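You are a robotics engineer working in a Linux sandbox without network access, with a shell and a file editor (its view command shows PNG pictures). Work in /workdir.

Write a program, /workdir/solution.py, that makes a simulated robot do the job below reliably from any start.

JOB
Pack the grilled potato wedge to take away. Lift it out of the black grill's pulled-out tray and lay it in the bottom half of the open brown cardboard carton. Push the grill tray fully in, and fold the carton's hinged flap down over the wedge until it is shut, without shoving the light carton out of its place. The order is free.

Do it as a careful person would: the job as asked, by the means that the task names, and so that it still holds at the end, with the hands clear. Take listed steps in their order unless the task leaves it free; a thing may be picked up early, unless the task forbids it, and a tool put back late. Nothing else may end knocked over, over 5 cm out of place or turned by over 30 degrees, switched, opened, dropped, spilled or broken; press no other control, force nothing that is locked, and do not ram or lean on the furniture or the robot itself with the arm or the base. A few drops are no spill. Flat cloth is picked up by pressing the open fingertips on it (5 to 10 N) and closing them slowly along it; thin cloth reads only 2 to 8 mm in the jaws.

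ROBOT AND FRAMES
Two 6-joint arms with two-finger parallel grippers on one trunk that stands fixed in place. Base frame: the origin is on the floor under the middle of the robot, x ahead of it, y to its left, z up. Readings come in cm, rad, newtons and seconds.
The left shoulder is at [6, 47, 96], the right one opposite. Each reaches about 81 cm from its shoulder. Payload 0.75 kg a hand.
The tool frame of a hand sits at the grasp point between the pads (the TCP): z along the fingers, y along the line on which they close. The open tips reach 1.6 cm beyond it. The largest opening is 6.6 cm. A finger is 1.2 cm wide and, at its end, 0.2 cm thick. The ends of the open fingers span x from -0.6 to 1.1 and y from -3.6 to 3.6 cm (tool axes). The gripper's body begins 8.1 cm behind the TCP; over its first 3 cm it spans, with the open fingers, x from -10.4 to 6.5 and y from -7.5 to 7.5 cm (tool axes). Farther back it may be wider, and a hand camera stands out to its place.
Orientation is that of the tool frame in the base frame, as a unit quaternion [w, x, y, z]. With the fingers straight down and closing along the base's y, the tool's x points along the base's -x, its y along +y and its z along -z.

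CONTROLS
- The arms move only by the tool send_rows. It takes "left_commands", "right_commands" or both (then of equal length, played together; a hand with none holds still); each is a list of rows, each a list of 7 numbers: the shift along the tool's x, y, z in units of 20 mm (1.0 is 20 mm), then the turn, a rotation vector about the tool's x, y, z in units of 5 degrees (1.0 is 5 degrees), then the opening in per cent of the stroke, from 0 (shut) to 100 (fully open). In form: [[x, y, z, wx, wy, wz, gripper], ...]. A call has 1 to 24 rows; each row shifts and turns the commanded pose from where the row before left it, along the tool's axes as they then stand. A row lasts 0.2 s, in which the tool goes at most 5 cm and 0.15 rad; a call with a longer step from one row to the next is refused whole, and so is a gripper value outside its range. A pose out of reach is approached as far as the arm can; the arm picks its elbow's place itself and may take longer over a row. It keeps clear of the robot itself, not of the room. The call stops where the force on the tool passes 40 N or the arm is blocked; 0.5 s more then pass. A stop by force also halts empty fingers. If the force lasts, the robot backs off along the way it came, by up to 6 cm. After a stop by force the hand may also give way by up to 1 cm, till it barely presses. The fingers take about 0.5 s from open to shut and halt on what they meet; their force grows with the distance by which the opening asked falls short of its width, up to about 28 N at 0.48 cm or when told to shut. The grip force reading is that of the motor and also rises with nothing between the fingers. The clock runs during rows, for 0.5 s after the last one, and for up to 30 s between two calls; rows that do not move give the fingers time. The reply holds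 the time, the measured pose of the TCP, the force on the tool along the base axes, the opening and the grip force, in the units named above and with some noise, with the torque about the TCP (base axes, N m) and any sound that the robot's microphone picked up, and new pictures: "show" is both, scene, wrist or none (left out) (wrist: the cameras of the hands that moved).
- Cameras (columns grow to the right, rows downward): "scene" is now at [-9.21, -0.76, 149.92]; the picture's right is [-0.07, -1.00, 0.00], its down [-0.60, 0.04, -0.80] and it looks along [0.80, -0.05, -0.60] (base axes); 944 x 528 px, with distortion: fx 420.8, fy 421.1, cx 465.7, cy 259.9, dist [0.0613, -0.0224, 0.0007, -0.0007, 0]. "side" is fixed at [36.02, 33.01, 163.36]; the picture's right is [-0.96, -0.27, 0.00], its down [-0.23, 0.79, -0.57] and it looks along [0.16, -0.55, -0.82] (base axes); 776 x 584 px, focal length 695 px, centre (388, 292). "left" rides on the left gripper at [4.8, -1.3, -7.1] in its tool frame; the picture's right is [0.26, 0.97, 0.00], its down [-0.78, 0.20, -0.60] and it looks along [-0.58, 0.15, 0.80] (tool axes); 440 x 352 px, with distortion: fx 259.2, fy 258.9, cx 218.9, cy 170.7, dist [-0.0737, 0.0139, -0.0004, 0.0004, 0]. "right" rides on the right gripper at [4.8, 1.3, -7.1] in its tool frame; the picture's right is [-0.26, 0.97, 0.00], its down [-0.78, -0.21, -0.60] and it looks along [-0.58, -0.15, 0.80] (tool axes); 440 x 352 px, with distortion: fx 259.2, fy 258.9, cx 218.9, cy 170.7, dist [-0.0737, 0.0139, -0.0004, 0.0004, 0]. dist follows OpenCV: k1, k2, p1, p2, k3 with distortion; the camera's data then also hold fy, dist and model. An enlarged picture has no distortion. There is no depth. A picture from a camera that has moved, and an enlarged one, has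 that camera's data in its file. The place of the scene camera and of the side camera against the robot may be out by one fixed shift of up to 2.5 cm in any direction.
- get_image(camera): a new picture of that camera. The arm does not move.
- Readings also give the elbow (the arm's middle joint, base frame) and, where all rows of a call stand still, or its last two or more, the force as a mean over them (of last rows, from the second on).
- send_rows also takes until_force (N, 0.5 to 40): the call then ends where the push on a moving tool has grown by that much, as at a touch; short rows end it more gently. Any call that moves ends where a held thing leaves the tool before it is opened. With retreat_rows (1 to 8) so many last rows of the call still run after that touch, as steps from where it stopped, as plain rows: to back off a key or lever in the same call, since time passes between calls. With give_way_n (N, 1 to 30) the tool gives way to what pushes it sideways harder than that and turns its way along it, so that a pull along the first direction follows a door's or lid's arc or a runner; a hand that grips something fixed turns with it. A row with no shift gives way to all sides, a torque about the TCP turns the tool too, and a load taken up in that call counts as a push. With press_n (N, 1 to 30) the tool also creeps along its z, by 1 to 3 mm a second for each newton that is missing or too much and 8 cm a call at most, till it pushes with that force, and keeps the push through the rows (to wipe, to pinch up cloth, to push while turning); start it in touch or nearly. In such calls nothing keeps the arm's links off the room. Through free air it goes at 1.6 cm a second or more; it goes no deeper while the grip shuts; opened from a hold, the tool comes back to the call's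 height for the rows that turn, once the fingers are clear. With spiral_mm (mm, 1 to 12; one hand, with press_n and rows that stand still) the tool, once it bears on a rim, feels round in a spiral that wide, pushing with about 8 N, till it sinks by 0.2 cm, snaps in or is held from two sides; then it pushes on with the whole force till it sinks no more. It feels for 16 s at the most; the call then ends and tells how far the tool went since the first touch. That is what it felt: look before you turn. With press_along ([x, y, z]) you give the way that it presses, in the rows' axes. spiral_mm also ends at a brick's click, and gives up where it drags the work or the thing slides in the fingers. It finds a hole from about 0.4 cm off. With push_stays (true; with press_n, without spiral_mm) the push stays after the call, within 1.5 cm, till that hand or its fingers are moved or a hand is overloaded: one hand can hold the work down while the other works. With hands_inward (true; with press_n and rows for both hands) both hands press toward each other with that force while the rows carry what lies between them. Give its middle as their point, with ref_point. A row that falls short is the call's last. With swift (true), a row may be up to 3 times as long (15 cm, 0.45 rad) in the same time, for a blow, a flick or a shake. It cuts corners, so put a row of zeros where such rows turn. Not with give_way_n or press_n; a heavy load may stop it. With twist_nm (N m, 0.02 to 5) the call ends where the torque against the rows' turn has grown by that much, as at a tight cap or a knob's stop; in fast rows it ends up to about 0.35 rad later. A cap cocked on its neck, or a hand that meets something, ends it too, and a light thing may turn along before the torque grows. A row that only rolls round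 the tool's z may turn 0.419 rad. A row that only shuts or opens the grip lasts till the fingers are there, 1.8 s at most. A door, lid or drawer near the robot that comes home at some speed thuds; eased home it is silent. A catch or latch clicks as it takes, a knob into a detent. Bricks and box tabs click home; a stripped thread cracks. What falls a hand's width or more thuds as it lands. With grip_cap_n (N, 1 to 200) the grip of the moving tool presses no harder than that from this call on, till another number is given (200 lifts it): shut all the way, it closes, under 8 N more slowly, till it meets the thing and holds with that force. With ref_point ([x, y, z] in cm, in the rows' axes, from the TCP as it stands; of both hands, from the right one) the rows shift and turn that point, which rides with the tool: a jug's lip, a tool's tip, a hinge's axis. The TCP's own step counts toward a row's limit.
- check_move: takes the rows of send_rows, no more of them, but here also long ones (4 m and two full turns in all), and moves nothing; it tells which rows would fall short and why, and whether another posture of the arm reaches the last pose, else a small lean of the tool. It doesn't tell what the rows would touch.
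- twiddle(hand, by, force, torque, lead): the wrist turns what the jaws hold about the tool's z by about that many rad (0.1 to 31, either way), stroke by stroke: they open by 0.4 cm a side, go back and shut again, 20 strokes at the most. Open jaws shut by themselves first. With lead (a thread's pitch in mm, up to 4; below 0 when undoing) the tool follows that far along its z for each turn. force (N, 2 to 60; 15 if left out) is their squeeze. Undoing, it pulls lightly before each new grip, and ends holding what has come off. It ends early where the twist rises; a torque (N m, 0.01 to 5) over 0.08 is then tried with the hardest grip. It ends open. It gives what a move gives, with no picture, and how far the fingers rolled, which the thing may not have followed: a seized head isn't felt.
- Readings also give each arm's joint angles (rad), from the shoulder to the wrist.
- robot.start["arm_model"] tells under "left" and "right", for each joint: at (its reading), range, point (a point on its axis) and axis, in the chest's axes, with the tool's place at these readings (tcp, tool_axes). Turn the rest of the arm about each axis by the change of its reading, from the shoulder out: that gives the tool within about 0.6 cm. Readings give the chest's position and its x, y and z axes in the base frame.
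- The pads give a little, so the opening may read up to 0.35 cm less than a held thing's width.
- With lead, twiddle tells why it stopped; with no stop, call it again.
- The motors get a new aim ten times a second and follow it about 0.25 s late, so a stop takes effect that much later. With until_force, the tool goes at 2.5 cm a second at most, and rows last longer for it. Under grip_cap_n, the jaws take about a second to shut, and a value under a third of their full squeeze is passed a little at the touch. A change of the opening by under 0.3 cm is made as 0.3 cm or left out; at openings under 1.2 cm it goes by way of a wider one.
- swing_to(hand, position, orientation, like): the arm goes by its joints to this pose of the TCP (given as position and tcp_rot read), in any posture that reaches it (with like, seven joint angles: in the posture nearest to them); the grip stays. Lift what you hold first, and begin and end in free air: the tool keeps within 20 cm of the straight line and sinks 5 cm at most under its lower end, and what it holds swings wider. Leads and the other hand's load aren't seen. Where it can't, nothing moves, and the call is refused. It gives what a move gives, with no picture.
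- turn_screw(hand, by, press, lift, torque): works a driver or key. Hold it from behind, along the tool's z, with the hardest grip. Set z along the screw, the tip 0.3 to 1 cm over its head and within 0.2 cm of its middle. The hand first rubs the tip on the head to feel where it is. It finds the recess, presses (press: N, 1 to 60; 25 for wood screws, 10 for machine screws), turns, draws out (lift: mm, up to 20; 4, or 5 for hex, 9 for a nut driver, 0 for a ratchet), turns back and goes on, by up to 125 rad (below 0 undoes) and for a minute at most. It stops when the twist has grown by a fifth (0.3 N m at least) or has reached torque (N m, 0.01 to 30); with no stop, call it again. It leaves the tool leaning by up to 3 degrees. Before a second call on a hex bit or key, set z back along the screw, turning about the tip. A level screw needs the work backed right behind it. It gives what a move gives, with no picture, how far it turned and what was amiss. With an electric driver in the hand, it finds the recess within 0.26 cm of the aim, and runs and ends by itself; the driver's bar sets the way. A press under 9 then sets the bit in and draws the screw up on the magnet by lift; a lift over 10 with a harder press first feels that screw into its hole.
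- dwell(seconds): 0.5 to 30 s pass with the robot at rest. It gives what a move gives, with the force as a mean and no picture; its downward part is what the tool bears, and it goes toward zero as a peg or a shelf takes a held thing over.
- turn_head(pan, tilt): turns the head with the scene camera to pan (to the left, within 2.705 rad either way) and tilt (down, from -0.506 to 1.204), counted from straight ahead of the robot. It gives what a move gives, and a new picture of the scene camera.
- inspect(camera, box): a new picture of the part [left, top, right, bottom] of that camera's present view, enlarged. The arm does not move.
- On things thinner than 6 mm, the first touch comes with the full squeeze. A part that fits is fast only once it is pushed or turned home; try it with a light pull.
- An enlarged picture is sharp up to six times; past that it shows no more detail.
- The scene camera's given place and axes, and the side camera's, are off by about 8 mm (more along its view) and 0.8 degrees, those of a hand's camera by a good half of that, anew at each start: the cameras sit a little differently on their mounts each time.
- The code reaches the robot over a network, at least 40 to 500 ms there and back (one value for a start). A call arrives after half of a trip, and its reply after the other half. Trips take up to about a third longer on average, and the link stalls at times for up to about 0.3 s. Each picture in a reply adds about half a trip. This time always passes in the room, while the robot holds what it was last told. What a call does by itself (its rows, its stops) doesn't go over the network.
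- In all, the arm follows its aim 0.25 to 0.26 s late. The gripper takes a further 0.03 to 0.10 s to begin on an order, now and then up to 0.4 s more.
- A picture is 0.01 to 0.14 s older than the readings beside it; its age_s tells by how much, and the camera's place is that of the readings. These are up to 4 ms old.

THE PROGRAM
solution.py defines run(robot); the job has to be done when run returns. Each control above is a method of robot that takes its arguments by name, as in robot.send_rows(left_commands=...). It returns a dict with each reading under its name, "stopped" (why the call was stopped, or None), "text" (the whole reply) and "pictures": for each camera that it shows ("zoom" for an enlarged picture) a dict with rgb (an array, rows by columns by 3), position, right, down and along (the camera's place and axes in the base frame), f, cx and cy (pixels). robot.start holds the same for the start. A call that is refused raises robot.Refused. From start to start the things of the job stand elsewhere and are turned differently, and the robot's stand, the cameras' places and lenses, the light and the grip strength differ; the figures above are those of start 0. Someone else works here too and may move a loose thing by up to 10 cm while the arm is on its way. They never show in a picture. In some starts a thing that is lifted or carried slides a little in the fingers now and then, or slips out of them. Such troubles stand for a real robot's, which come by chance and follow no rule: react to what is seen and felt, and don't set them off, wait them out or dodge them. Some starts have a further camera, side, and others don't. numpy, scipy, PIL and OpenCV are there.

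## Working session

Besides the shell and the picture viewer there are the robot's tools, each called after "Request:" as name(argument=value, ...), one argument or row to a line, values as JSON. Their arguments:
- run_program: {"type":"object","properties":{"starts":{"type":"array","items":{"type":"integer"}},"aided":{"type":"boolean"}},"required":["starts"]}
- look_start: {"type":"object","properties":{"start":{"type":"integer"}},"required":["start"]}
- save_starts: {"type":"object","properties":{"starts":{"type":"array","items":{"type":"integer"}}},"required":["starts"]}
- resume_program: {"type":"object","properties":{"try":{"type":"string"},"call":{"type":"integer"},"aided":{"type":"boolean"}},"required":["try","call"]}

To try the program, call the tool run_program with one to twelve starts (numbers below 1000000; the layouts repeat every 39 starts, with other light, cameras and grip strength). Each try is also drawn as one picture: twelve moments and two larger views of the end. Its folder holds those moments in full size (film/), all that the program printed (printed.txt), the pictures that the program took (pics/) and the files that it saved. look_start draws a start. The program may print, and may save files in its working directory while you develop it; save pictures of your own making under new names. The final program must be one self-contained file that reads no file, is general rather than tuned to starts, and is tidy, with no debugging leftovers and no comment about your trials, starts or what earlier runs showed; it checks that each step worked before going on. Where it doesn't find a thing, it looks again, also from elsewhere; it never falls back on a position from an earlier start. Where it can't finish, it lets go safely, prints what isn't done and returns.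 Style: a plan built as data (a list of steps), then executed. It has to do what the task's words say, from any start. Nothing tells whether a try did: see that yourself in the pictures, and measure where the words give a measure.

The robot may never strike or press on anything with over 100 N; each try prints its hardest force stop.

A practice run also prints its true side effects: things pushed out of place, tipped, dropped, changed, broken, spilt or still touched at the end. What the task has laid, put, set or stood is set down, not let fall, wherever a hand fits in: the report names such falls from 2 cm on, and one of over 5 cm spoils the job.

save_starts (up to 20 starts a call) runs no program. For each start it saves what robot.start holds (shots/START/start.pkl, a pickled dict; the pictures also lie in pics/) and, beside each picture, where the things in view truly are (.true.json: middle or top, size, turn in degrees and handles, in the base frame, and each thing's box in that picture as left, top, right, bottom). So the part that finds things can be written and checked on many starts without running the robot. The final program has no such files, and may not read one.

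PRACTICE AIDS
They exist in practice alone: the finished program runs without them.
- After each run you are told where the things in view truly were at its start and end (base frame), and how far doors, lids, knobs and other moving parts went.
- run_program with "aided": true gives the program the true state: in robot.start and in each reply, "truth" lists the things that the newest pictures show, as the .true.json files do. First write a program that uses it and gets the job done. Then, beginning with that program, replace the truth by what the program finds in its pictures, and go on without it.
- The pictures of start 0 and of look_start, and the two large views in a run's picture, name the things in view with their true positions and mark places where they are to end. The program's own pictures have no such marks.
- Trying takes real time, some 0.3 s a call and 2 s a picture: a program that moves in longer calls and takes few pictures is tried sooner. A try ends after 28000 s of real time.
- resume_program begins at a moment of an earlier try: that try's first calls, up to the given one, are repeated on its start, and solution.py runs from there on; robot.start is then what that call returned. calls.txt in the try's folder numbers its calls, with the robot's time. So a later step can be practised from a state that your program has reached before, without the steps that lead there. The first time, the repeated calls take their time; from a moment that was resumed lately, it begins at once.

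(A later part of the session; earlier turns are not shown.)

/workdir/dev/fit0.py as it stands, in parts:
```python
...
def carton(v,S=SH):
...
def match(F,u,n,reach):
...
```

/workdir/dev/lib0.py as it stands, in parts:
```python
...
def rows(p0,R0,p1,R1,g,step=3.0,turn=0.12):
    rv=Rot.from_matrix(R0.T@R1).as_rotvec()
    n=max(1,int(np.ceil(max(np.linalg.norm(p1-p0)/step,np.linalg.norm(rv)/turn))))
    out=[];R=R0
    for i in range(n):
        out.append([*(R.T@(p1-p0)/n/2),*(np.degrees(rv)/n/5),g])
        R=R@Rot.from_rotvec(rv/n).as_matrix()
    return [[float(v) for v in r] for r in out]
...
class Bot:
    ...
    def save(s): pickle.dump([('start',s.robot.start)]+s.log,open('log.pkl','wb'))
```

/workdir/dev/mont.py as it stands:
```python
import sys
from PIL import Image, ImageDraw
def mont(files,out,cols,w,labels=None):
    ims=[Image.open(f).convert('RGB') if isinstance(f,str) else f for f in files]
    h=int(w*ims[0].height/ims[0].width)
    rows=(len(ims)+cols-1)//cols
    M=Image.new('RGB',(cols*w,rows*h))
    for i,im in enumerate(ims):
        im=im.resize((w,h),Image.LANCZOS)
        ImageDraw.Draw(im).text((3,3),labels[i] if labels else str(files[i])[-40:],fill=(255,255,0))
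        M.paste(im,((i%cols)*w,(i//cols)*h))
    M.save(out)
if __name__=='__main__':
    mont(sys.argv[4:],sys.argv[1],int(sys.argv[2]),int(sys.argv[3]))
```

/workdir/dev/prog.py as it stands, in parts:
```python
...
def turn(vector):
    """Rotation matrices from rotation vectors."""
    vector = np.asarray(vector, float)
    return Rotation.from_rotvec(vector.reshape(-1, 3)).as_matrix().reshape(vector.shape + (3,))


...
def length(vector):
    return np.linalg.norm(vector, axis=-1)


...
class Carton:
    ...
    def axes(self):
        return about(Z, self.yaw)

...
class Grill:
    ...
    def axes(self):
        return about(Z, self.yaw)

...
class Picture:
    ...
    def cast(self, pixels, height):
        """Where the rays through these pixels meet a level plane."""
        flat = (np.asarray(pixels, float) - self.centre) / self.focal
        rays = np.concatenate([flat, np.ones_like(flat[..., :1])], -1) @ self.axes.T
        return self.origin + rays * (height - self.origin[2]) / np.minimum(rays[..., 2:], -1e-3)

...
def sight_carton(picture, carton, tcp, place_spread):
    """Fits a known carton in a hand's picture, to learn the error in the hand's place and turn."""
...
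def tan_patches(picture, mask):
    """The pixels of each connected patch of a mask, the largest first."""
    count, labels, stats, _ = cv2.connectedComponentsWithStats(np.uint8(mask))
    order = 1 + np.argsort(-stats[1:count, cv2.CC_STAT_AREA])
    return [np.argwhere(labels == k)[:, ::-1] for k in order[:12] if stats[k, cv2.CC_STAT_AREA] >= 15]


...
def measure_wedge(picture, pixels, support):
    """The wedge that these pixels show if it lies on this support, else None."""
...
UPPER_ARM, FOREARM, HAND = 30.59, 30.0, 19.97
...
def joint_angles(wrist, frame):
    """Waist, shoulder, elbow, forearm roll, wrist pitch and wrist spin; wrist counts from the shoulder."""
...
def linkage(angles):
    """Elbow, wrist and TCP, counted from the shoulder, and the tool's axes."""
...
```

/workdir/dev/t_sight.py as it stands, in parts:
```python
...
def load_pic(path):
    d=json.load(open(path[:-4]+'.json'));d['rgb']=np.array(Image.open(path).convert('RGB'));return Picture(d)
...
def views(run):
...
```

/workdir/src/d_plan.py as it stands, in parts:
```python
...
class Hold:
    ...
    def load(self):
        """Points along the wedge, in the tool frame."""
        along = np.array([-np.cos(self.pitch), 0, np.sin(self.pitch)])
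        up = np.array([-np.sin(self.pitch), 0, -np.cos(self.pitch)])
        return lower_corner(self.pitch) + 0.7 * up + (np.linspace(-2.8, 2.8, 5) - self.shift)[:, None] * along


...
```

```bash
cd /workdir; cat > dev/t_joint.py <<'EOF'
import sys;sys.path.insert(0,'/workdir/dev')
from t_sight import *
import prog
ANCH=np.array([6,-47,96.02])
AX=np.array([[-0.26,0.97,0],[-0.78,-0.21,-0.60],[-0.58,-0.15,0.80]]).T;u,_,v=np.linalg.svd(AX);AX=u@v
def gather(run):
    log=open(run+'/log.txt').read()
    true,w,vs=views(run);C=[]
    for f,p,tcp,F in vs[:3]:
        fit=sight_carton(p,true,tcp,2.5)
        if fit.good:C.append((joint_angles(tcp-HAND*F[:,2]-ANCH,F),tcp+true.base-fit.carton.base,turn(fit.twist)@F))
    mount=np.array([float(v) for v in re.search(r'finger_offset \(\[(.*?)\]',log)[1].split()])
    # wedge truth against the clock / reading
    W=[];cur=None;rows=[]
    for l in log.split('\n'):
        m=re.search(r'wedge.centre=(\[.*?\])',l)
        if m:cur=np.array(eval(m[1]))
        m=re.match(r'  #\d+ \S+ r n1 \[(.*?)\]',l)
        if m:rows.append((np.array([float(v) for v in m[1].split()]),cur,float(re.search(r' w (\S+)',l)[1])))
    for f in sorted(glob.glob(run+'/pics/*_right.png')):
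        p=load_pic(f);F=p.axes@AX.T;tcp=p.origin-F@[4.8,1.3,-7.1];p.origin=p.origin+F@mount
        k=np.argmin([length(r[0]-tcp) for r in rows]);wedge=rows[k][1]
        if length(rows[k][0]-tcp)>0.25 or wedge is None or abs(wedge[2]-82.7)>0.15 or length(tcp-wedge)>22:continue
        best=None
        for px in tan_patches(p,p.tan>0.21)[:4]:
            m=measure_wedge(p,px,82.0)
            if m and m.seen>6.0 and length(m.foot-wedge)<4:best=px
        if best is not None:W.append((joint_angles(tcp-HAND*F[:,2]-ANCH,F),p,best[::5],wedge,tcp,F,f))
    return C,W
def model(q,x):
    _,_,pl,F=linkage(q+x[:6]);return pl+ANCH+x[6:9],F
def wres(w,pl,F2):
    q,p,px,wedge,tcp,F,f=w
    import copy;p2=copy.copy(p);p2.origin=pl+F2@F.T@(p.origin-tcp);p2.axes=F2@F.T@p.axes
    pts=p2.cast(px,82.6)[:,:2];_,d=np.linalg.eigh(np.cov(pts.T));lo,hi=np.percentile(pts@d,[.5,99.5],axis=0)
    mid=d@[pts.mean(0)@d[:,0],(lo[1]+hi[1])/2]
    return np.r_[mid-wedge[:2],hi[1]-lo[1]-6.6]
def res(x,C,W,sd=0.04):
    r=[x[:6]/sd*0.2,x[6:9]/0.05*0.2]
    for q,pl,F in C:
        a,b=model(q,x);r+=[a-pl,20*Rotation.from_matrix(b@F.T).as_rotvec()]
    for w in W:r.append(wres(w,*model(w[0],x))*[1,1,.5])
    return np.concatenate(r)
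if __name__=='__main__':
  for run in sys.argv[1:]:
    C,W=gather(run);print(run,len(C),len(W))
    xa=least_squares(res,np.zeros(9),args=(C,W),loss='soft_l1',f_scale=.3).x;xc=least_squares(res,np.zeros(9),args=(C[:1],[])).x
    print(' all',np.degrees(xa[:6]).round(1),'carton only',np.degrees(xc[:6]).round(1),'carton res',res(xa,C,[])[9:].reshape(-1,6)[:2].ravel())
    q0,pl0,F0=C[0];_,_,a,b=linkage(q0);off=pl0-a-ANCH;tw=F0@b.T
    for w in W[::max(1,len(W)//5)]:
        print('   ',w[6][-13:-10],'q',w[0],'raw',wres(w,w[4],w[5]),'now',wres(w,w[4]+off,tw@w[5]),'joint/c',wres(w,*model(w[0],xc)),'joint/all',wres(w,*model(w[0],xa)))
EOF
python3 dev/t_joint.py runs/021_start{7,2,3} runs/020_start{0,12}
```

```text
runs/021_start7 3 40
 all [-0.8  1.8 -2.9 -2.4  5.6  1.7] carton only [-1.2  2.7 -4.3 -2.1  6.1  1.3] carton res [-0.4  -0.48 -0.15  0.3  -0.19  0.03  0.   -0.07 -0.14  0.07 -0.06 -0.03]
    030 q [0.55 0.27 1.76 0.5  0.98 0.15] raw [0.77 1.23 0.19] now [ 2.38 -0.84  0.21] joint/c [0.64 0.03 0.02] joint/all [ 0.02 -0.21 -0.02]
    071 q [ 0.59  0.34  2.01  0.48  0.45 -0.15] raw [0.3  0.11 0.36] now [ 2.02 -0.95  0.25] joint/c [ 0.3  -0.16 -0.37] joint/all [-0.32 -0.38 -0.37]
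    126 q [ 0.51  0.32  2.11  0.98  0.39 -0.93] raw [ 0.51 -0.63  0.97] now [ 2.27 -1.63  0.71] joint/c [0.86 0.48 0.76] joint/all [0.1  0.16 0.63]
    188 q [ 0.79  0.22  1.77 -0.14  0.93  0.62] raw [-0.37  2.38 -0.11] now [ 1.31  0.35 -0.23] joint/c [ 0.64  0.35 -0.34] joint/all [ 0.14  0.13 -0.35]
    237 q [0.54 0.16 1.84 0.5  0.81 0.35] raw [1.01 1.45 0.33] now [ 2.65 -0.76  0.31] joint/c [0.66 0.37 0.1 ] joint/all [0.02 0.13 0.05]
runs/021_start2 3 7
 all [-0.9  0.7 -1.7  0.8  3.2 -2.2] carton only [-1.5  0.1 -0.3  1.2  1.7 -2.8] carton res [-0.39  0.18  0.24 -0.2  -0.11 -0.06 -0.15 -0.12 -0.07  0.2  -0.15 -0.03]
    039 q [ 0.5   0.26  1.7  -0.24  1.16 -1.42] raw [ 0.4   0.5  -0.29] now [ 0.71 -0.52 -0.27] joint/c [-0.31 -0.34 -0.31] joint/all [-0.1  -0.11 -0.17]
    047 q [ 0.44  0.37  1.76 -0.26  0.99 -1.44] raw [ 0.21  0.31 -0.34] now [ 0.65 -0.65 -0.32] joint/c [-0.29 -0.59 -0.33] joint/all [-0.03 -0.25 -0.19]
    050 q [ 0.41  0.41  1.81 -0.28  0.89 -1.43] raw [ 0.13  0.22 -0.35] now [ 0.62 -0.69 -0.33] joint/c [-0.28 -0.71 -0.33] joint/all [ 0.04 -0.3  -0.18]
    068 q [ 0.56  0.19  1.9  -0.25  1.06 -1.33] raw [ 0.31  0.54 -0.37] now [ 0.64 -0.48 -0.36] joint/c [-0.27 -0.28 -0.34] joint/all [-0.03  0.04 -0.21]
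    072 q [ 0.3   0.27  1.68  0.14  1.38 -1.72] raw [ 0.67 -0.01 -0.52] now [ 0.87 -1.11 -0.52] joint/c [ 0.06 -0.1  -0.36] joint/all [ 0.05  0.17 -0.25]
    078 q [ 0.31  0.35  1.77  0.15  1.2  -1.73] raw [ 0.49 -0.12 -0.47] now [ 0.87 -1.1  -0.46] joint/c [ 0.06 -0.34 -0.25] joint/all [ 0.14  0.06 -0.11]
    081 q [ 0.32  0.4   1.82  0.16  1.11 -1.73] raw [ 0.39 -0.23 -0.58] now [ 0.86 -1.15 -0.57] joint/c [ 0.06 -0.5  -0.34] joint/all [ 0.19 -0.04 -0.18]
runs/021_start3 3 2
 all [-1.7 -0.5 -0.2  4.6  1.1  1.3] carton only [-1.6 -0.8  0.4  4.5  1.   1.4] carton res [ 0.07  0.15  0.05  0.02 -0.1   0.01  0.08  0.21  0.08 -0.1  -0.06 -0.02]
    035 q [ 0.56  0.14  1.87 -0.3   1.1   0.18] raw [ 1.16 -0.72 -0.06] now [-0.1  -1.04 -0.05] joint/c [-0.4  -0.15 -0.14] joint/all [-0.13 -0.04 -0.11]
    044 q [ 0.55  0.27  2.03 -0.39  0.82  0.31] raw [ 0.39  0.11 -0.19] now [ 0.05 -0.4  -0.19] joint/c [-0.54 -0.13 -0.23] joint/all [-0.24 -0.02 -0.19]
runs/020_start0 2 0
 all [ 2.7 -0.7  1.2 -5.3 -3.4 -1.3] carton only [ 2.6 -0.6  0.8 -4.8 -3.  -1.7] carton res [ 0.02  0.01  0.02 -0.02  0.07  0.    0.03  0.02  0.03 -0.03  0.08 -0.  ]
runs/020_start12 2 6
 all [-0.4  0.  -0.8  0.7  1.7  0.9] carton only [-0.5 -0.4  0.6  0.5  0.7  0.8] carton res [ 0.04  0.18  0.37 -0.02  0.05 -0.    0.05  0.19  0.38 -0.03  0.06  0.  ]
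    034 q [ 0.44  0.18  2.06 -0.03  0.53 -0.58] raw [-0.1  -0.02 -0.33] now [-0.27 -0.62 -0.4 ] joint/c [-0.63 -0.46 -0.42] joint/all [-0.02 -0.09 -0.24]
    036 q [ 0.45  0.23  2.09 -0.03  0.43 -0.57] raw [-0.26 -0.03 -0.23] now [-0.4  -0.62 -0.31] joint/c [-0.76 -0.51 -0.32] joint/all [-0.1  -0.12 -0.13]
    065 q [ 0.59  0.28  2.04 -0.47  0.52  0.26] raw [-0.43  0.55 -0.11] now [-0.59 -0.03 -0.19] joint/c [-0.87 -0.05 -0.2 ] joint/all [-0.1   0.18  0.02]
    084 q [0.37 0.04 2.   0.16 0.76 0.11] raw [ 0.24 -0.12 -0.14] now [-0.05 -0.77 -0.21] joint/c [-0.48 -0.38 -0.24] joint/all [ 0.05 -0.1  -0.1 ]
    086 q [0.37 0.04 2.   0.16 0.76 0.11] raw [ 0.21 -0.15 -0.2 ] now [-0.09 -0.8  -0.27] joint/c [-0.51 -0.41 -0.31] joint/all [ 0.02 -0.13 -0.16]
    100 q [ 0.55  0.35  1.89 -0.3   0.78  0.37] raw [-0.2   0.35 -0.45] now [-0.36 -0.2  -0.5 ] joint/c [-0.66 -0.12 -0.49] joint/all [-0.05  0.07 -0.31]
```

```bash
cd /workdir; cat > dev/t_joint2.py <<'EOF'
import sys;sys.path.insert(0,'/workdir/dev')
from t_joint import *
import pickle,os
runs=[f'runs/021_start{s}' for s in (2,3,4,5,7,8)]+[f'runs/020_start{s}' for s in (0,1,6,9,12)]+[r for r in sorted(glob.glob('runs/019_*'))]
D={}
for run in runs:
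    try:C,W=gather(run);true,w,_=views(run)
    except Exception as e:print(run,e);continue
    W=[k for k in W if length(k[4]-k[3])<9][:4]
    if C and W:D[run]=(C,W,w-true.base)
ref=joint_angles(np.array([[x-6,y+47,z-96+20] for x in (30,45) for y in (-40,-10) for z in (85,)]),FINGERS_DOWN)
def fit(C,sh,sd,sp):
    def r(x):
        out=[x[:6]/sd,x[6:]/1.7,((linkage(ref+x[:6])[2]-linkage(ref)[2])/sp).ravel()]
        for q,pl,F in C:
            a,b=model(q,x);out+=[(a-pl-sh)/0.25,Rotation.from_matrix(b@F.T).as_rotvec()/0.008]
        return np.concatenate(out)
    x=least_squares(r,np.zeros(9)).x;x[6:]-=sh;return x
rows=[]
for run,(C,W,sh) in D.items():
    q0,pl0,F0=C[0];_,_,a,b=linkage(q0);off=pl0-a-ANCH;tw=F0@b.T
    e=[np.mean([wres(w,w[4]+off,tw@w[5]) for w in W],0)]
    for n,sd,sp in((1,.04,99),(1,.04,2),(1,.05,1),(1,.06,.6),(2,.05,1)):
        x=fit(C[:n],sh,sd,sp);e.append(np.mean([wres(w,*model(w[0],x)) for w in W],0))
    rows.append(e);print(run[5:],*[k for k in e])
rows=np.array(rows);print('mean',rows.mean(0).ravel());print('sd',rows.std(0).ravel())
EOF
python3 dev/t_joint2.py
```

```text
021_start2 [ 0.69 -0.73 -0.37] [ 0.27 -0.54 -0.23] [ 0.4  -0.47 -0.25] [ 0.55 -0.42 -0.26] [ 0.63 -0.39 -0.27] [ 0.54 -0.15 -0.19]
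021_start3 [ 0.05 -0.4  -0.19] [-0.32 -0.61  0.01] [-0.34 -0.51 -0.04] [-0.39 -0.46 -0.08] [-0.39 -0.43 -0.1 ] [-0.36 -0.4  -0.09]
021_start5 [-0.66  0.92 -0.17] [-0.43  0.64 -0.18] [-0.48  0.66 -0.17] [-0.6   0.69 -0.16] [-0.66  0.7  -0.15] [-0.7   0.47 -0.16]
021_start7 [ 2.19 -0.92  0.41] [-0.84 -0.73  0.11] [-0.19 -0.04  0.05] [0.52 0.62 0.  ] [ 0.83  0.86 -0.01] [0.23 0.19 0.02]
021_start8 [-0.46  0.44 -0.06] [0.14 0.77 0.  ] [-0.06  0.62 -0.03] [-0.19  0.51 -0.04] [-0.24  0.47 -0.05] [-0.25  0.41 -0.06]
020_start1 [ 0.14  0.38 -0.47] [ 0.02  0.22 -0.44] [ 0.04  0.3  -0.44] [ 0.03  0.36 -0.43] [ 0.02  0.38 -0.43] [ 0.05  0.34 -0.42]
020_start6 [ 0.44  0.29 -0.44] [-0.74 -0.2  -0.39] [-0.38  0.03 -0.42] [-0.07  0.16 -0.44] [ 0.06  0.21 -0.45] [-0.07  0.15 -0.45]
020_start9 [-0.09 -0.16 -0.14] [-0.2  -0.31 -0.12] [-0.26 -0.19 -0.15] [-0.38 -0.09 -0.18] [-0.47 -0.06 -0.19] [-0.4  -0.06 -0.18]
020_start12 [-0.41 -0.37 -0.35] [-0.77 -0.22 -0.31] [-0.6  -0.24 -0.31] [-0.4  -0.25 -0.31] [-0.3  -0.26 -0.31] [-0.44 -0.28 -0.32]
019_start10 [-0.18  1.24 -0.32] [ 0.16  0.45 -0.23] [ 0.02  0.64 -0.24] [-0.17  0.75 -0.24] [-0.26  0.8  -0.24] [-0.19  0.76 -0.25]
019_start13 [ 0.08 -0.71 -0.1 ] [-1.67 -0.63  0.06] [-0.79 -0.51  0.01] [-0.02 -0.43 -0.01] [ 0.26 -0.4  -0.02] [-0.03 -0.45 -0.02]
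019_start3 [-0.11 -0.63 -0.17] [-0.3  -0.64  0.03] [-0.34 -0.55 -0.02] [-0.41 -0.5  -0.06] [-0.43 -0.47 -0.08] [-0.4  -0.48 -0.06]
019_start5 [-0.61  0.87 -0.21] [-0.38  0.6  -0.23] [-0.43  0.61 -0.22] [-0.56  0.63 -0.2 ] [-0.63  0.63 -0.19] [-0.56  0.63 -0.2 ]
mean [ 0.08  0.02 -0.2  -0.39 -0.09 -0.15 -0.26  0.03 -0.17 -0.16  0.12 -0.19 -0.12  0.16 -0.19 -0.2   0.09 -0.18]
sd [0.72 0.69 0.21 0.51 0.53 0.17 0.3  0.47 0.15 0.35 0.48 0.14 0.44 0.49 0.14 0.33 0.41 0.14]
```

```bash
cd /workdir; tail -32 runs/021_start7/log.txt | cut -c1-140; cd runs/021_start7/pics; python3 /workdir/dev/mont.py /tmp/m.png 4 330 036_right.png 045_right.png 243_right.png 245_right.png
```

```text
> plan_grasp (Move([ 33.04 -21.82  82.04   0.43  -0.22   0.13], [0.14 0.06 0.99], 0.66, 7.78), Hold(-0.15, 0.21, -1.30)) [0.1s]
> plan_grasp (Move([ 34.67 -20.75  81.89  -3.11   0.59   0.23], [-0.56 -0.02  0.83], inf, inf), Hold(-0.60, -0.21, -1.30)) [0.0s]
    has_room True carton Carton([28.85 -7.78 78.13], 5.04, 1.92) grill Grill([ 42.24 -36.44  78.13], 0.07, 16.80)
== pick_up_wedge
> plan_grasp (Move([ 33.04 -21.82  82.04   0.43  -0.22   0.13], [0.14 0.06 0.99], 0.66, 7.78), Hold(-0.15, 0.21, -1.30)) [0.1s]
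> plan_grasp (Move([ 34.67 -20.75  81.89  -3.11   0.59   0.23], [-0.56 -0.02  0.83], inf, inf), Hold(-0.60, -0.21, -1.30)) [0.0s]
  #242 349.2 r n2 [ 36.9  -20.92  97.21] F [ 4.  4. -6.] w 6.6 0.0  
  #243 351.6 r n9 [ 36.   -18.96  94.85] F [-15.  -9.  -3.] w 6.6 0.1  
  #244 352.4 r n1 [ 36.32 -18.96  95.07] F [-6. -4. -6.] w 6.6 0.0  
  #245 353.2 r n1 [ 36.13 -18.92  94.81] F [15.  7.  2.] w 6.6 0.1  
  #246 354.0 r n1 [ 36.11 -18.92  94.79] F [13.  6.  3.] w 6.6 0.1  
  #247 354.8 r n1 [ 36.09 -18.92  94.78] F [12.  6.  2.] w 6.6 0.1  
> wedge_in Wedge([ 36.83 -21.12  80.13], -2.67, 6.88) [0.0s]
! approach Setback('the wedge lies otherwise than it first seemed')
PRINT lift the wedge out: the wedge lies otherwise than it first seemed
  #248 358.1 r n13 [ 32.68 -37.97 104.06] F [13.  4.  7.] w 6.6 0.1  
  #249 360.7 r n10 [ 29.57 -55.82 113.64] F [ 7. -3.  8.] w 6.6 0.1  
  #250 361.5 r n1 [ 30.31 -55.64 113.93] F [-1.  2.  7.] w 6.6 0.1  
  #251 362.3 r n1 [ 30.35 -55.63 113.92] F [-1.  2.  7.] w 6.6 0.2  
  #252 363.0 r n1 [ 30.35 -55.64 113.89] F [-2.  2.  6.] w 6.6 0.1  
PRINT let go and take the hands clear: its check failed
  #253 364.8 r n6 [ 30.21 -55.51 113.35] F [-5.  5. -5.] w 6.6 0.0  
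  #254 365.6 r n1 [ 30.26 -55.52 113.36] F [-7.  3. -7.] w 6.6 0.1  
  #255 366.4 r n1 [ 30.26 -55.54 113.4 ] F [-7.  4. -6.] w 6.6 0.0  
  #256 367.2 r n1 [ 30.27 -55.54 113.42] F [-6.  4. -5.] w 6.6 0.0  
PRINT let go and take the hands clear: its check failed
  #257 369.1 r n6 [ 30.16 -55.59 113.18] F [ -7.   6. -10.] w 6.6 0.1  
  #258 369.8 r n1 [ 30.21 -55.59 113.26] F [ -6.   6. -10.] w 6.6 0.0  
  #259 370.6 r n1 [ 30.22 -55.6  113.29] F [-6.  7. -8.] w 6.6 0.2  
  #260 371.4 r n1 [ 30.22 -55.58 113.33] F [-6.  6. -7.] w 6.6 0.1  
PRINT let go and take the hands clear: its check failed
PRINT Not done: lift the wedge out; lay the wedge in the carton; push the tray in; fold the flap shut; take the hands clear
```

View /tmp/m.png

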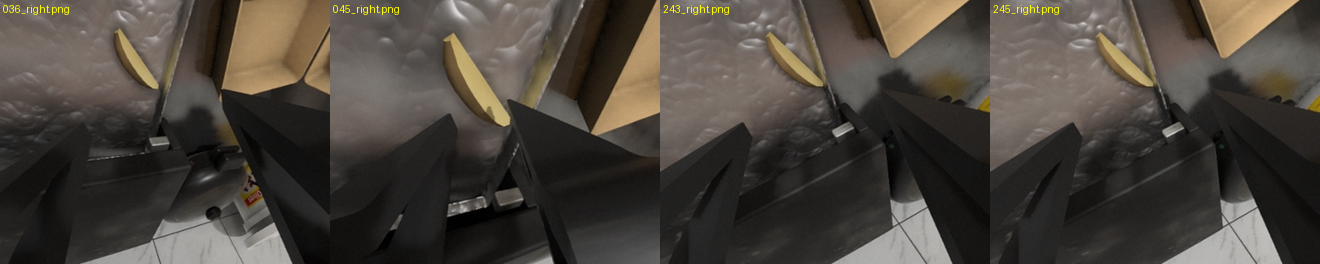

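```bash
cd /workdir; cat > solution.py <<'EOF'
import numpy as np
def run(robot):
    s=robot.start
    for k in ('right_position','right_tcp_rot','right_joint angles'):print(k,s[k])
    try:print([(j['range']) for j in s['arm_model']['right']['joints']])
    except Exception as e:print(str(s.get('arm_model'))[:600])
EOF
python3 - <<'EOF'
import pickle
s=pickle.load(open('/workdir/shots/0/start.pkl','rb'));m=s['arm_model']['right'];print(m.keys() if hasattr(m,'keys') else type(m));print([j['range'] for j in m['joints']])
EOF
```

```text
dict_keys(['at', 'range', 'point', 'axis', 'slides', 'tcp', 'tool_axes'])Traceback (most recent call last):
  File "<stdin>", line 2, in <module>
KeyError: 'joints'
```

Request:
resume_program(
  try="021_start7",
  call=259,
)

```text
start 7: the program ran to its end; ended at 371 s after 0 calls; force stops 0; side effects: none; picture: runs/022_start7/film.png
truly, at the start (base frame, cm): potato wedge middle [35.8, -20.8, 82.7], turned -135.0 degrees; burger box top [30.4, -6.2, 80.2], turned 19.0 degrees; grill tray middle [35.2, -35.2, 82.2], slid to 17.0 (shut 0.0, open 19.0); burger box lid middle [26.7, 4.4, 89.0], turned to 110.2 degrees (shut 0.0, open 165.0); mince toast middle [38.0, 77.0, 97.8], turned -20.0 degrees; glass plate middle [38.0, 77.0, 96.7], turned -90.0 degrees; baking tray middle [48.5, 77.5, 96.2], turned 0.0 degrees; party grill middle [56.5, -34.0, 84.6], turned -86.0 degrees; tongs middle [57.1, 77.9, 97.5], turned -20.0 degrees; food box middle [57.8, 78.5, 98.9], turned 0.0 degrees; burger box middle [30.4, -6.2, 81.8], turned 19.0 degrees; olive tongs middle [61.6, 20.4, 90.7], turned -85.0 degrees; tongs arm middle [59.1, 79.6, 97.4], turned to -0.0 degrees (shut 0.0, open 15.0); white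 cheese piece middle [33.0, 20.0, 81.5], turned -90.0 degrees; olive tongs arm middle [59.7, 18.5, 88.8], turned to -0.0 degrees (shut 0.0, open 7.0); pail lid middle [60.8, 13.4, 95.9], turned -90.0 degrees
truly, at the end (base frame, cm): potato wedge middle [36.2, -19.6, 82.7], turned -153.0 degrees; burger box top [30.4, -6.2, 80.2], turned 19.0 degrees; grill tray middle [36.4, -35.1, 82.2], slid to 15.85 (shut 0.0, open 19.0); burger box lid middle [26.7, 4.4, 89.0], turned to 110.2 degrees (shut 0.0, open 165.0); mince toast middle [38.0, 77.0, 97.8], turned -20.0 degrees; glass plate middle [38.0, 77.0, 96.7], turned -90.0 degrees; baking tray middle [48.5, 77.5, 96.2], turned 0.0 degrees; grill switch middle [62.0, -54.7, 84.5], turned to -26.0 degrees (shut -26.0, open 26.0); white cheese piece middle [33.0, 20.0, 81.5], turned -90.0 degrees; party grill middle [56.5, -34.0, 84.6], turned -86.0 degrees; olive tongs middle [61.6, 20.4, 90.7], turned -85.0 degrees; tongs middle [57.1, 77.9, 97.5], turned -20.0 degrees; olive tongs arm middle [59.7, 18.5, 88.8], turned to -0.0 degrees (shut 0.0, open 7.0)
truly, parts that move: grill tray slides from 0 (shut) to 190 (open) mm: 170 at the start, 156.5 to 170 on the way, 158.5 at the end; burger box lid turns from 0 (shut) to 165 (open) degrees: 110.2 at the start, 110.2 to 110.2 on the way, 110.2 at the end; tongs arm turns from 0 (shut) to 15 (open) degrees: -0 at the start, -0 to -0 on the way, -0 at the end; olive tongs arm turns from 0 (shut) to 7 (open) degrees: -0 at the start, -0 to -0 on the way, -0 at the end; waffle iron lid turns from 0 (shut) to 84 (open) degrees: -0 at the start, -0 to -0 on the way, -0 at the end; grill switch turns from -26 (shut) to 26 (open) degrees: -26 at the start, -26 to -26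 on the way, -26 at the end
right_position [30.19, -55.61, 113.28]
right_tcp_rot [0.37, 0.16, 0.914, 0.037]
right_joint angles [-0.63, -0.764, 0.0, 2.135, 0.417, 1.127, -0.339]
{'left': {'at': [-0.00192, -0.0576, 0.0, 1.47707, 0.00017, 1.73311, -0.00384], 'range': [[-3.05433, 3.05433], [-1.81514, 1.22173], [0.0, 0.0], [0.03491, 3.10669], [-3.05433, 3.05433], [-1.8326, 2.19911], [-3.05433, 3.05433]], 'point': [[6.0, 47.0, -4.81], [6.0, 47.0, 0.0], [6.0, 47.0, 0.0], [10.22, 47.01, 30.29], [29.99, 47.05, 33.31], [39.88, 47.07, 34.82], [39.76, 47.06, 24.34]], 'axis': [[0.0, 0.0, -1.0], [-0.0019, 1.0, 0.0], [0.0, 0.0, 0.0], [-0.0019, 1.0, 0.0], [-0.9886, -0.0019, -0.1507], [-0.0019, 1.0, -0.0002], [0.011, 0.0002, 0.9999]], 'slides': [False, False, False, False, False, Fal
```

```bash
cd /workdir; grep -h "\['" runs/02[01]_*/log.txt | sed 's/.*\[\x27/[/' | sed 's/[0-9.]\+/N/g' | sort | uniq -c | cut -c1-250; grep -n "\['" runs/021_start7/log.txt | cut -c1-330 | head; grep -n "> approach\|plan_grasp\|#1[5-9][0-9] " runs/021_start7/log.txt | sed -n '/#15[0-9]/,/#175/p' | cut -c1-150 | head -50
```

```text
      1 [heard: thud'] x lidNnow=N
      1 [right hand out of reach, approached as far as the arm can: row N (row N: joint N at its end (N is at the shoulder); short by N cm and N rad)']
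      2 [stopped in row N (right hand): the held thing left the tool; the commanded pose is now the measured one'] wedgeNcentre=[N, -N, N]
226:  #122 157.8 r n10 [ 33.2  -24.3   92.67] F [ 9.  4. -6.] w 6.6 0.0  ['right hand out of reach, approached as far as the arm can: row 7 (row 7: joint 6 at its end (1 is at the shoulder); short by 0.3 cm and 0.105 rad)']
271:  #150 197.6 r n1 [ 37.63 -22.27  84.48] F [ 0. -6. 17.] w 2.67 0.1   wedge.centre=[36.9, -20.4, 82.7]  tray.now=15.77
272:  #151 198.3 r n1 [ 37.75 -22.24  84.44] F [-0. -7. 18.] w 2.67 0.0   wedge.centre=[37.0, -20.4, 82.7]  tray.now=15.65
273:  #152 199.5 r n3 [ 37.58 -21.96  84.39] F [10.  2.  5.] w 2.62 0.0   wedge.centre=[36.5, -19.9, 82.7]  tray.now=15.78
276:  #153 201.7 r n8 [ 38.11 -23.05  90.95] F [ -1.   2. -11.] w 2.69 0.1   wedge.centre=[36.2, -19.6, 82.7]  tray.now=15.85
278:  #154 inspect
280:  #155 202.9 r n1 [ 38.2  -23.02  91.07] F [ -1.   2. -12.] w 2.69 0.0  
282:> plan_grasp (Move([ 36.78 -22.27  82.21   0.49   0.36  -0.04], [-0.26 -0.14  0.96], 0.13, 1.29), Hold(0.30, -0.21, -0.70)) [0.2s]
285:> plan_grasp (Move([ 36.78 -22.27  82.21   0.49   0.36  -0.04], [-0.26 -0.14  0.96], 0.13, 1.29), Hold(0.30, -0.21, -0.70)) [0.2s]
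288:> plan_grasp (Move([ 36.78 -22.27  82.21   0.49   0.36  -0.04], [-0.26 -0.14  0.96], 0.13, 1.32), Hold(0.30, -0.21, -0.70)) [0.2s]
289:  #156 210.3 r n2 [ 38.3  -22.96  91.33] F [-0.  2. -8.] w 6.6 0.1  
290:  #157 212.5 r n8 [ 36.71 -22.47  92.87] F [-3. -3. -9.] w 6.6 0.0  
291:  #158 214.5 r n7 [ 34.69 -21.03  94.4 ] F [-12. -12.  -4.] w 6.6 0.1  
292:  #159 215.3 r n1 [ 34.61 -21.02  94.42] F [ 4.  3. -1.] w 6.6 0.0  
293:  #160 216.1 r n1 [ 34.6  -21.02  94.42] F [ 4.  3. -1.] w 6.6 0.1  
294:  #161 216.9 r n1 [ 34.6  -21.01  94.42] F [ 3.  3. -2.] w 6.6 0.0  
295:  #162 217.6 r n1 [ 34.6  -21.01  94.43] F [ 2.  2. -2.] w 6.6 0.1  
300:  #163 inspect
302:  #164 218.8 r n1 [ 34.6  -21.01  94.43] F [ 3.  3. -1.] w 6.6 0.0  
304:> plan_grasp (Move([ 35.14 -20.99  82.04   0.93   0.08  -0.25], [0.09 0.12 0.99], 1.11, 18.10), Hold(-0.15, -0.21, -0.70)) [0.2s]
305:> plan_grasp (Move([ 35.52 -21.03  81.89   0.13  -0.57  -0.29], [0.56 0.08 0.83], inf, inf), Hold(-0.60, -0.21, -1.30)) [0.0s]
307:  #165 221.0 r n2 [ 34.59 -21.01  94.45] F [ 3.  1. -1.] w 6.6 0.1  
308:  #166 223.1 r n7 [ 37.43 -20.04  94.68] F [-1.  1.  5.] w 6.6 0.1  
309:  #167 223.8 r n1 [ 36.99 -20.08  94.73] F [-15.  -7.  -2.] w 6.6 0.1  
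310:  #168 224.7 r n1 [ 37.53 -20.1   95.19] F [-4. -1. -8.] w 6.6 0.0  
311:  #169 225.5 r n1 [ 37.66 -20.13  95.38] F [ -5.  -1. -10.] w 6.6 0.0  
312:  #170 226.3 r n1 [ 37.69 -20.13  95.42] F [-4. -0. -9.] w 6.6 0.1  
317:  #171 inspect
319:  #172 227.5 r n1 [ 37.7  -20.13  95.44] F [-3. -0. -8.] w 6.6 0.0  
321:> plan_grasp (Move([ 37.18 -22.33  82.21   0.29   0.23   0.29], [-0.28 -0.08  0.96], 0.07, 2.59), Hold(0.30, 0.21, -0.70)) [0.2s]
324:> plan_grasp (Move([ 37.18 -22.33  82.21   0.29   0.23   0.29], [-0.28 -0.08  0.96], 0.07, 2.59), Hold(0.30, 0.21, -0.70)) [0.1s]
327:> plan_grasp (Move([ 37.18 -22.33  82.21   0.29   0.23   0.29], [-0.28 -0.08  0.96], 0.07, 2.59), Hold(0.30, 0.21, -0.70)) [0.2s]
328:  #173 234.6 r n2 [ 37.83 -20.12  95.67] F [ 2.  1. -5.] w 6.6 0.0  
329:  #174 236.8 r n7 [ 35.36 -20.46  94.85] F [15. 10.  0.] w 6.6 0.0  
330:  #175 237.5 r n1 [ 34.66 -20.66  93.77] F [14.  8. -0.] w 6.6 0.2  
```

```bash
cd /workdir; cat > /tmp/a.py <<'EOF'
import sys;sys.path.insert(0,'/workdir/dev')
from t_sight import *
tiles=[]
for n in ('218','233','237','253','255','262'):
    p=load_pic(f'runs/021_start7/pics/{n}_right.png')
    m=p.tan>0.21
    im=p.rgb.copy();y=np.clip(p.yellow*2.5,0,255).astype(np.uint8);v=np.dstack([y,y,y]);v[~m]=v[~m]*[0.5,0.5,1]
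    tiles.append(np.vstack([im[:220,100:340],v[:220,100:340]]))
Image.fromarray(np.hstack(tiles)).save('/tmp/m.png')
EOF
python3 /tmp/a.py
```

```text
(no output)
```

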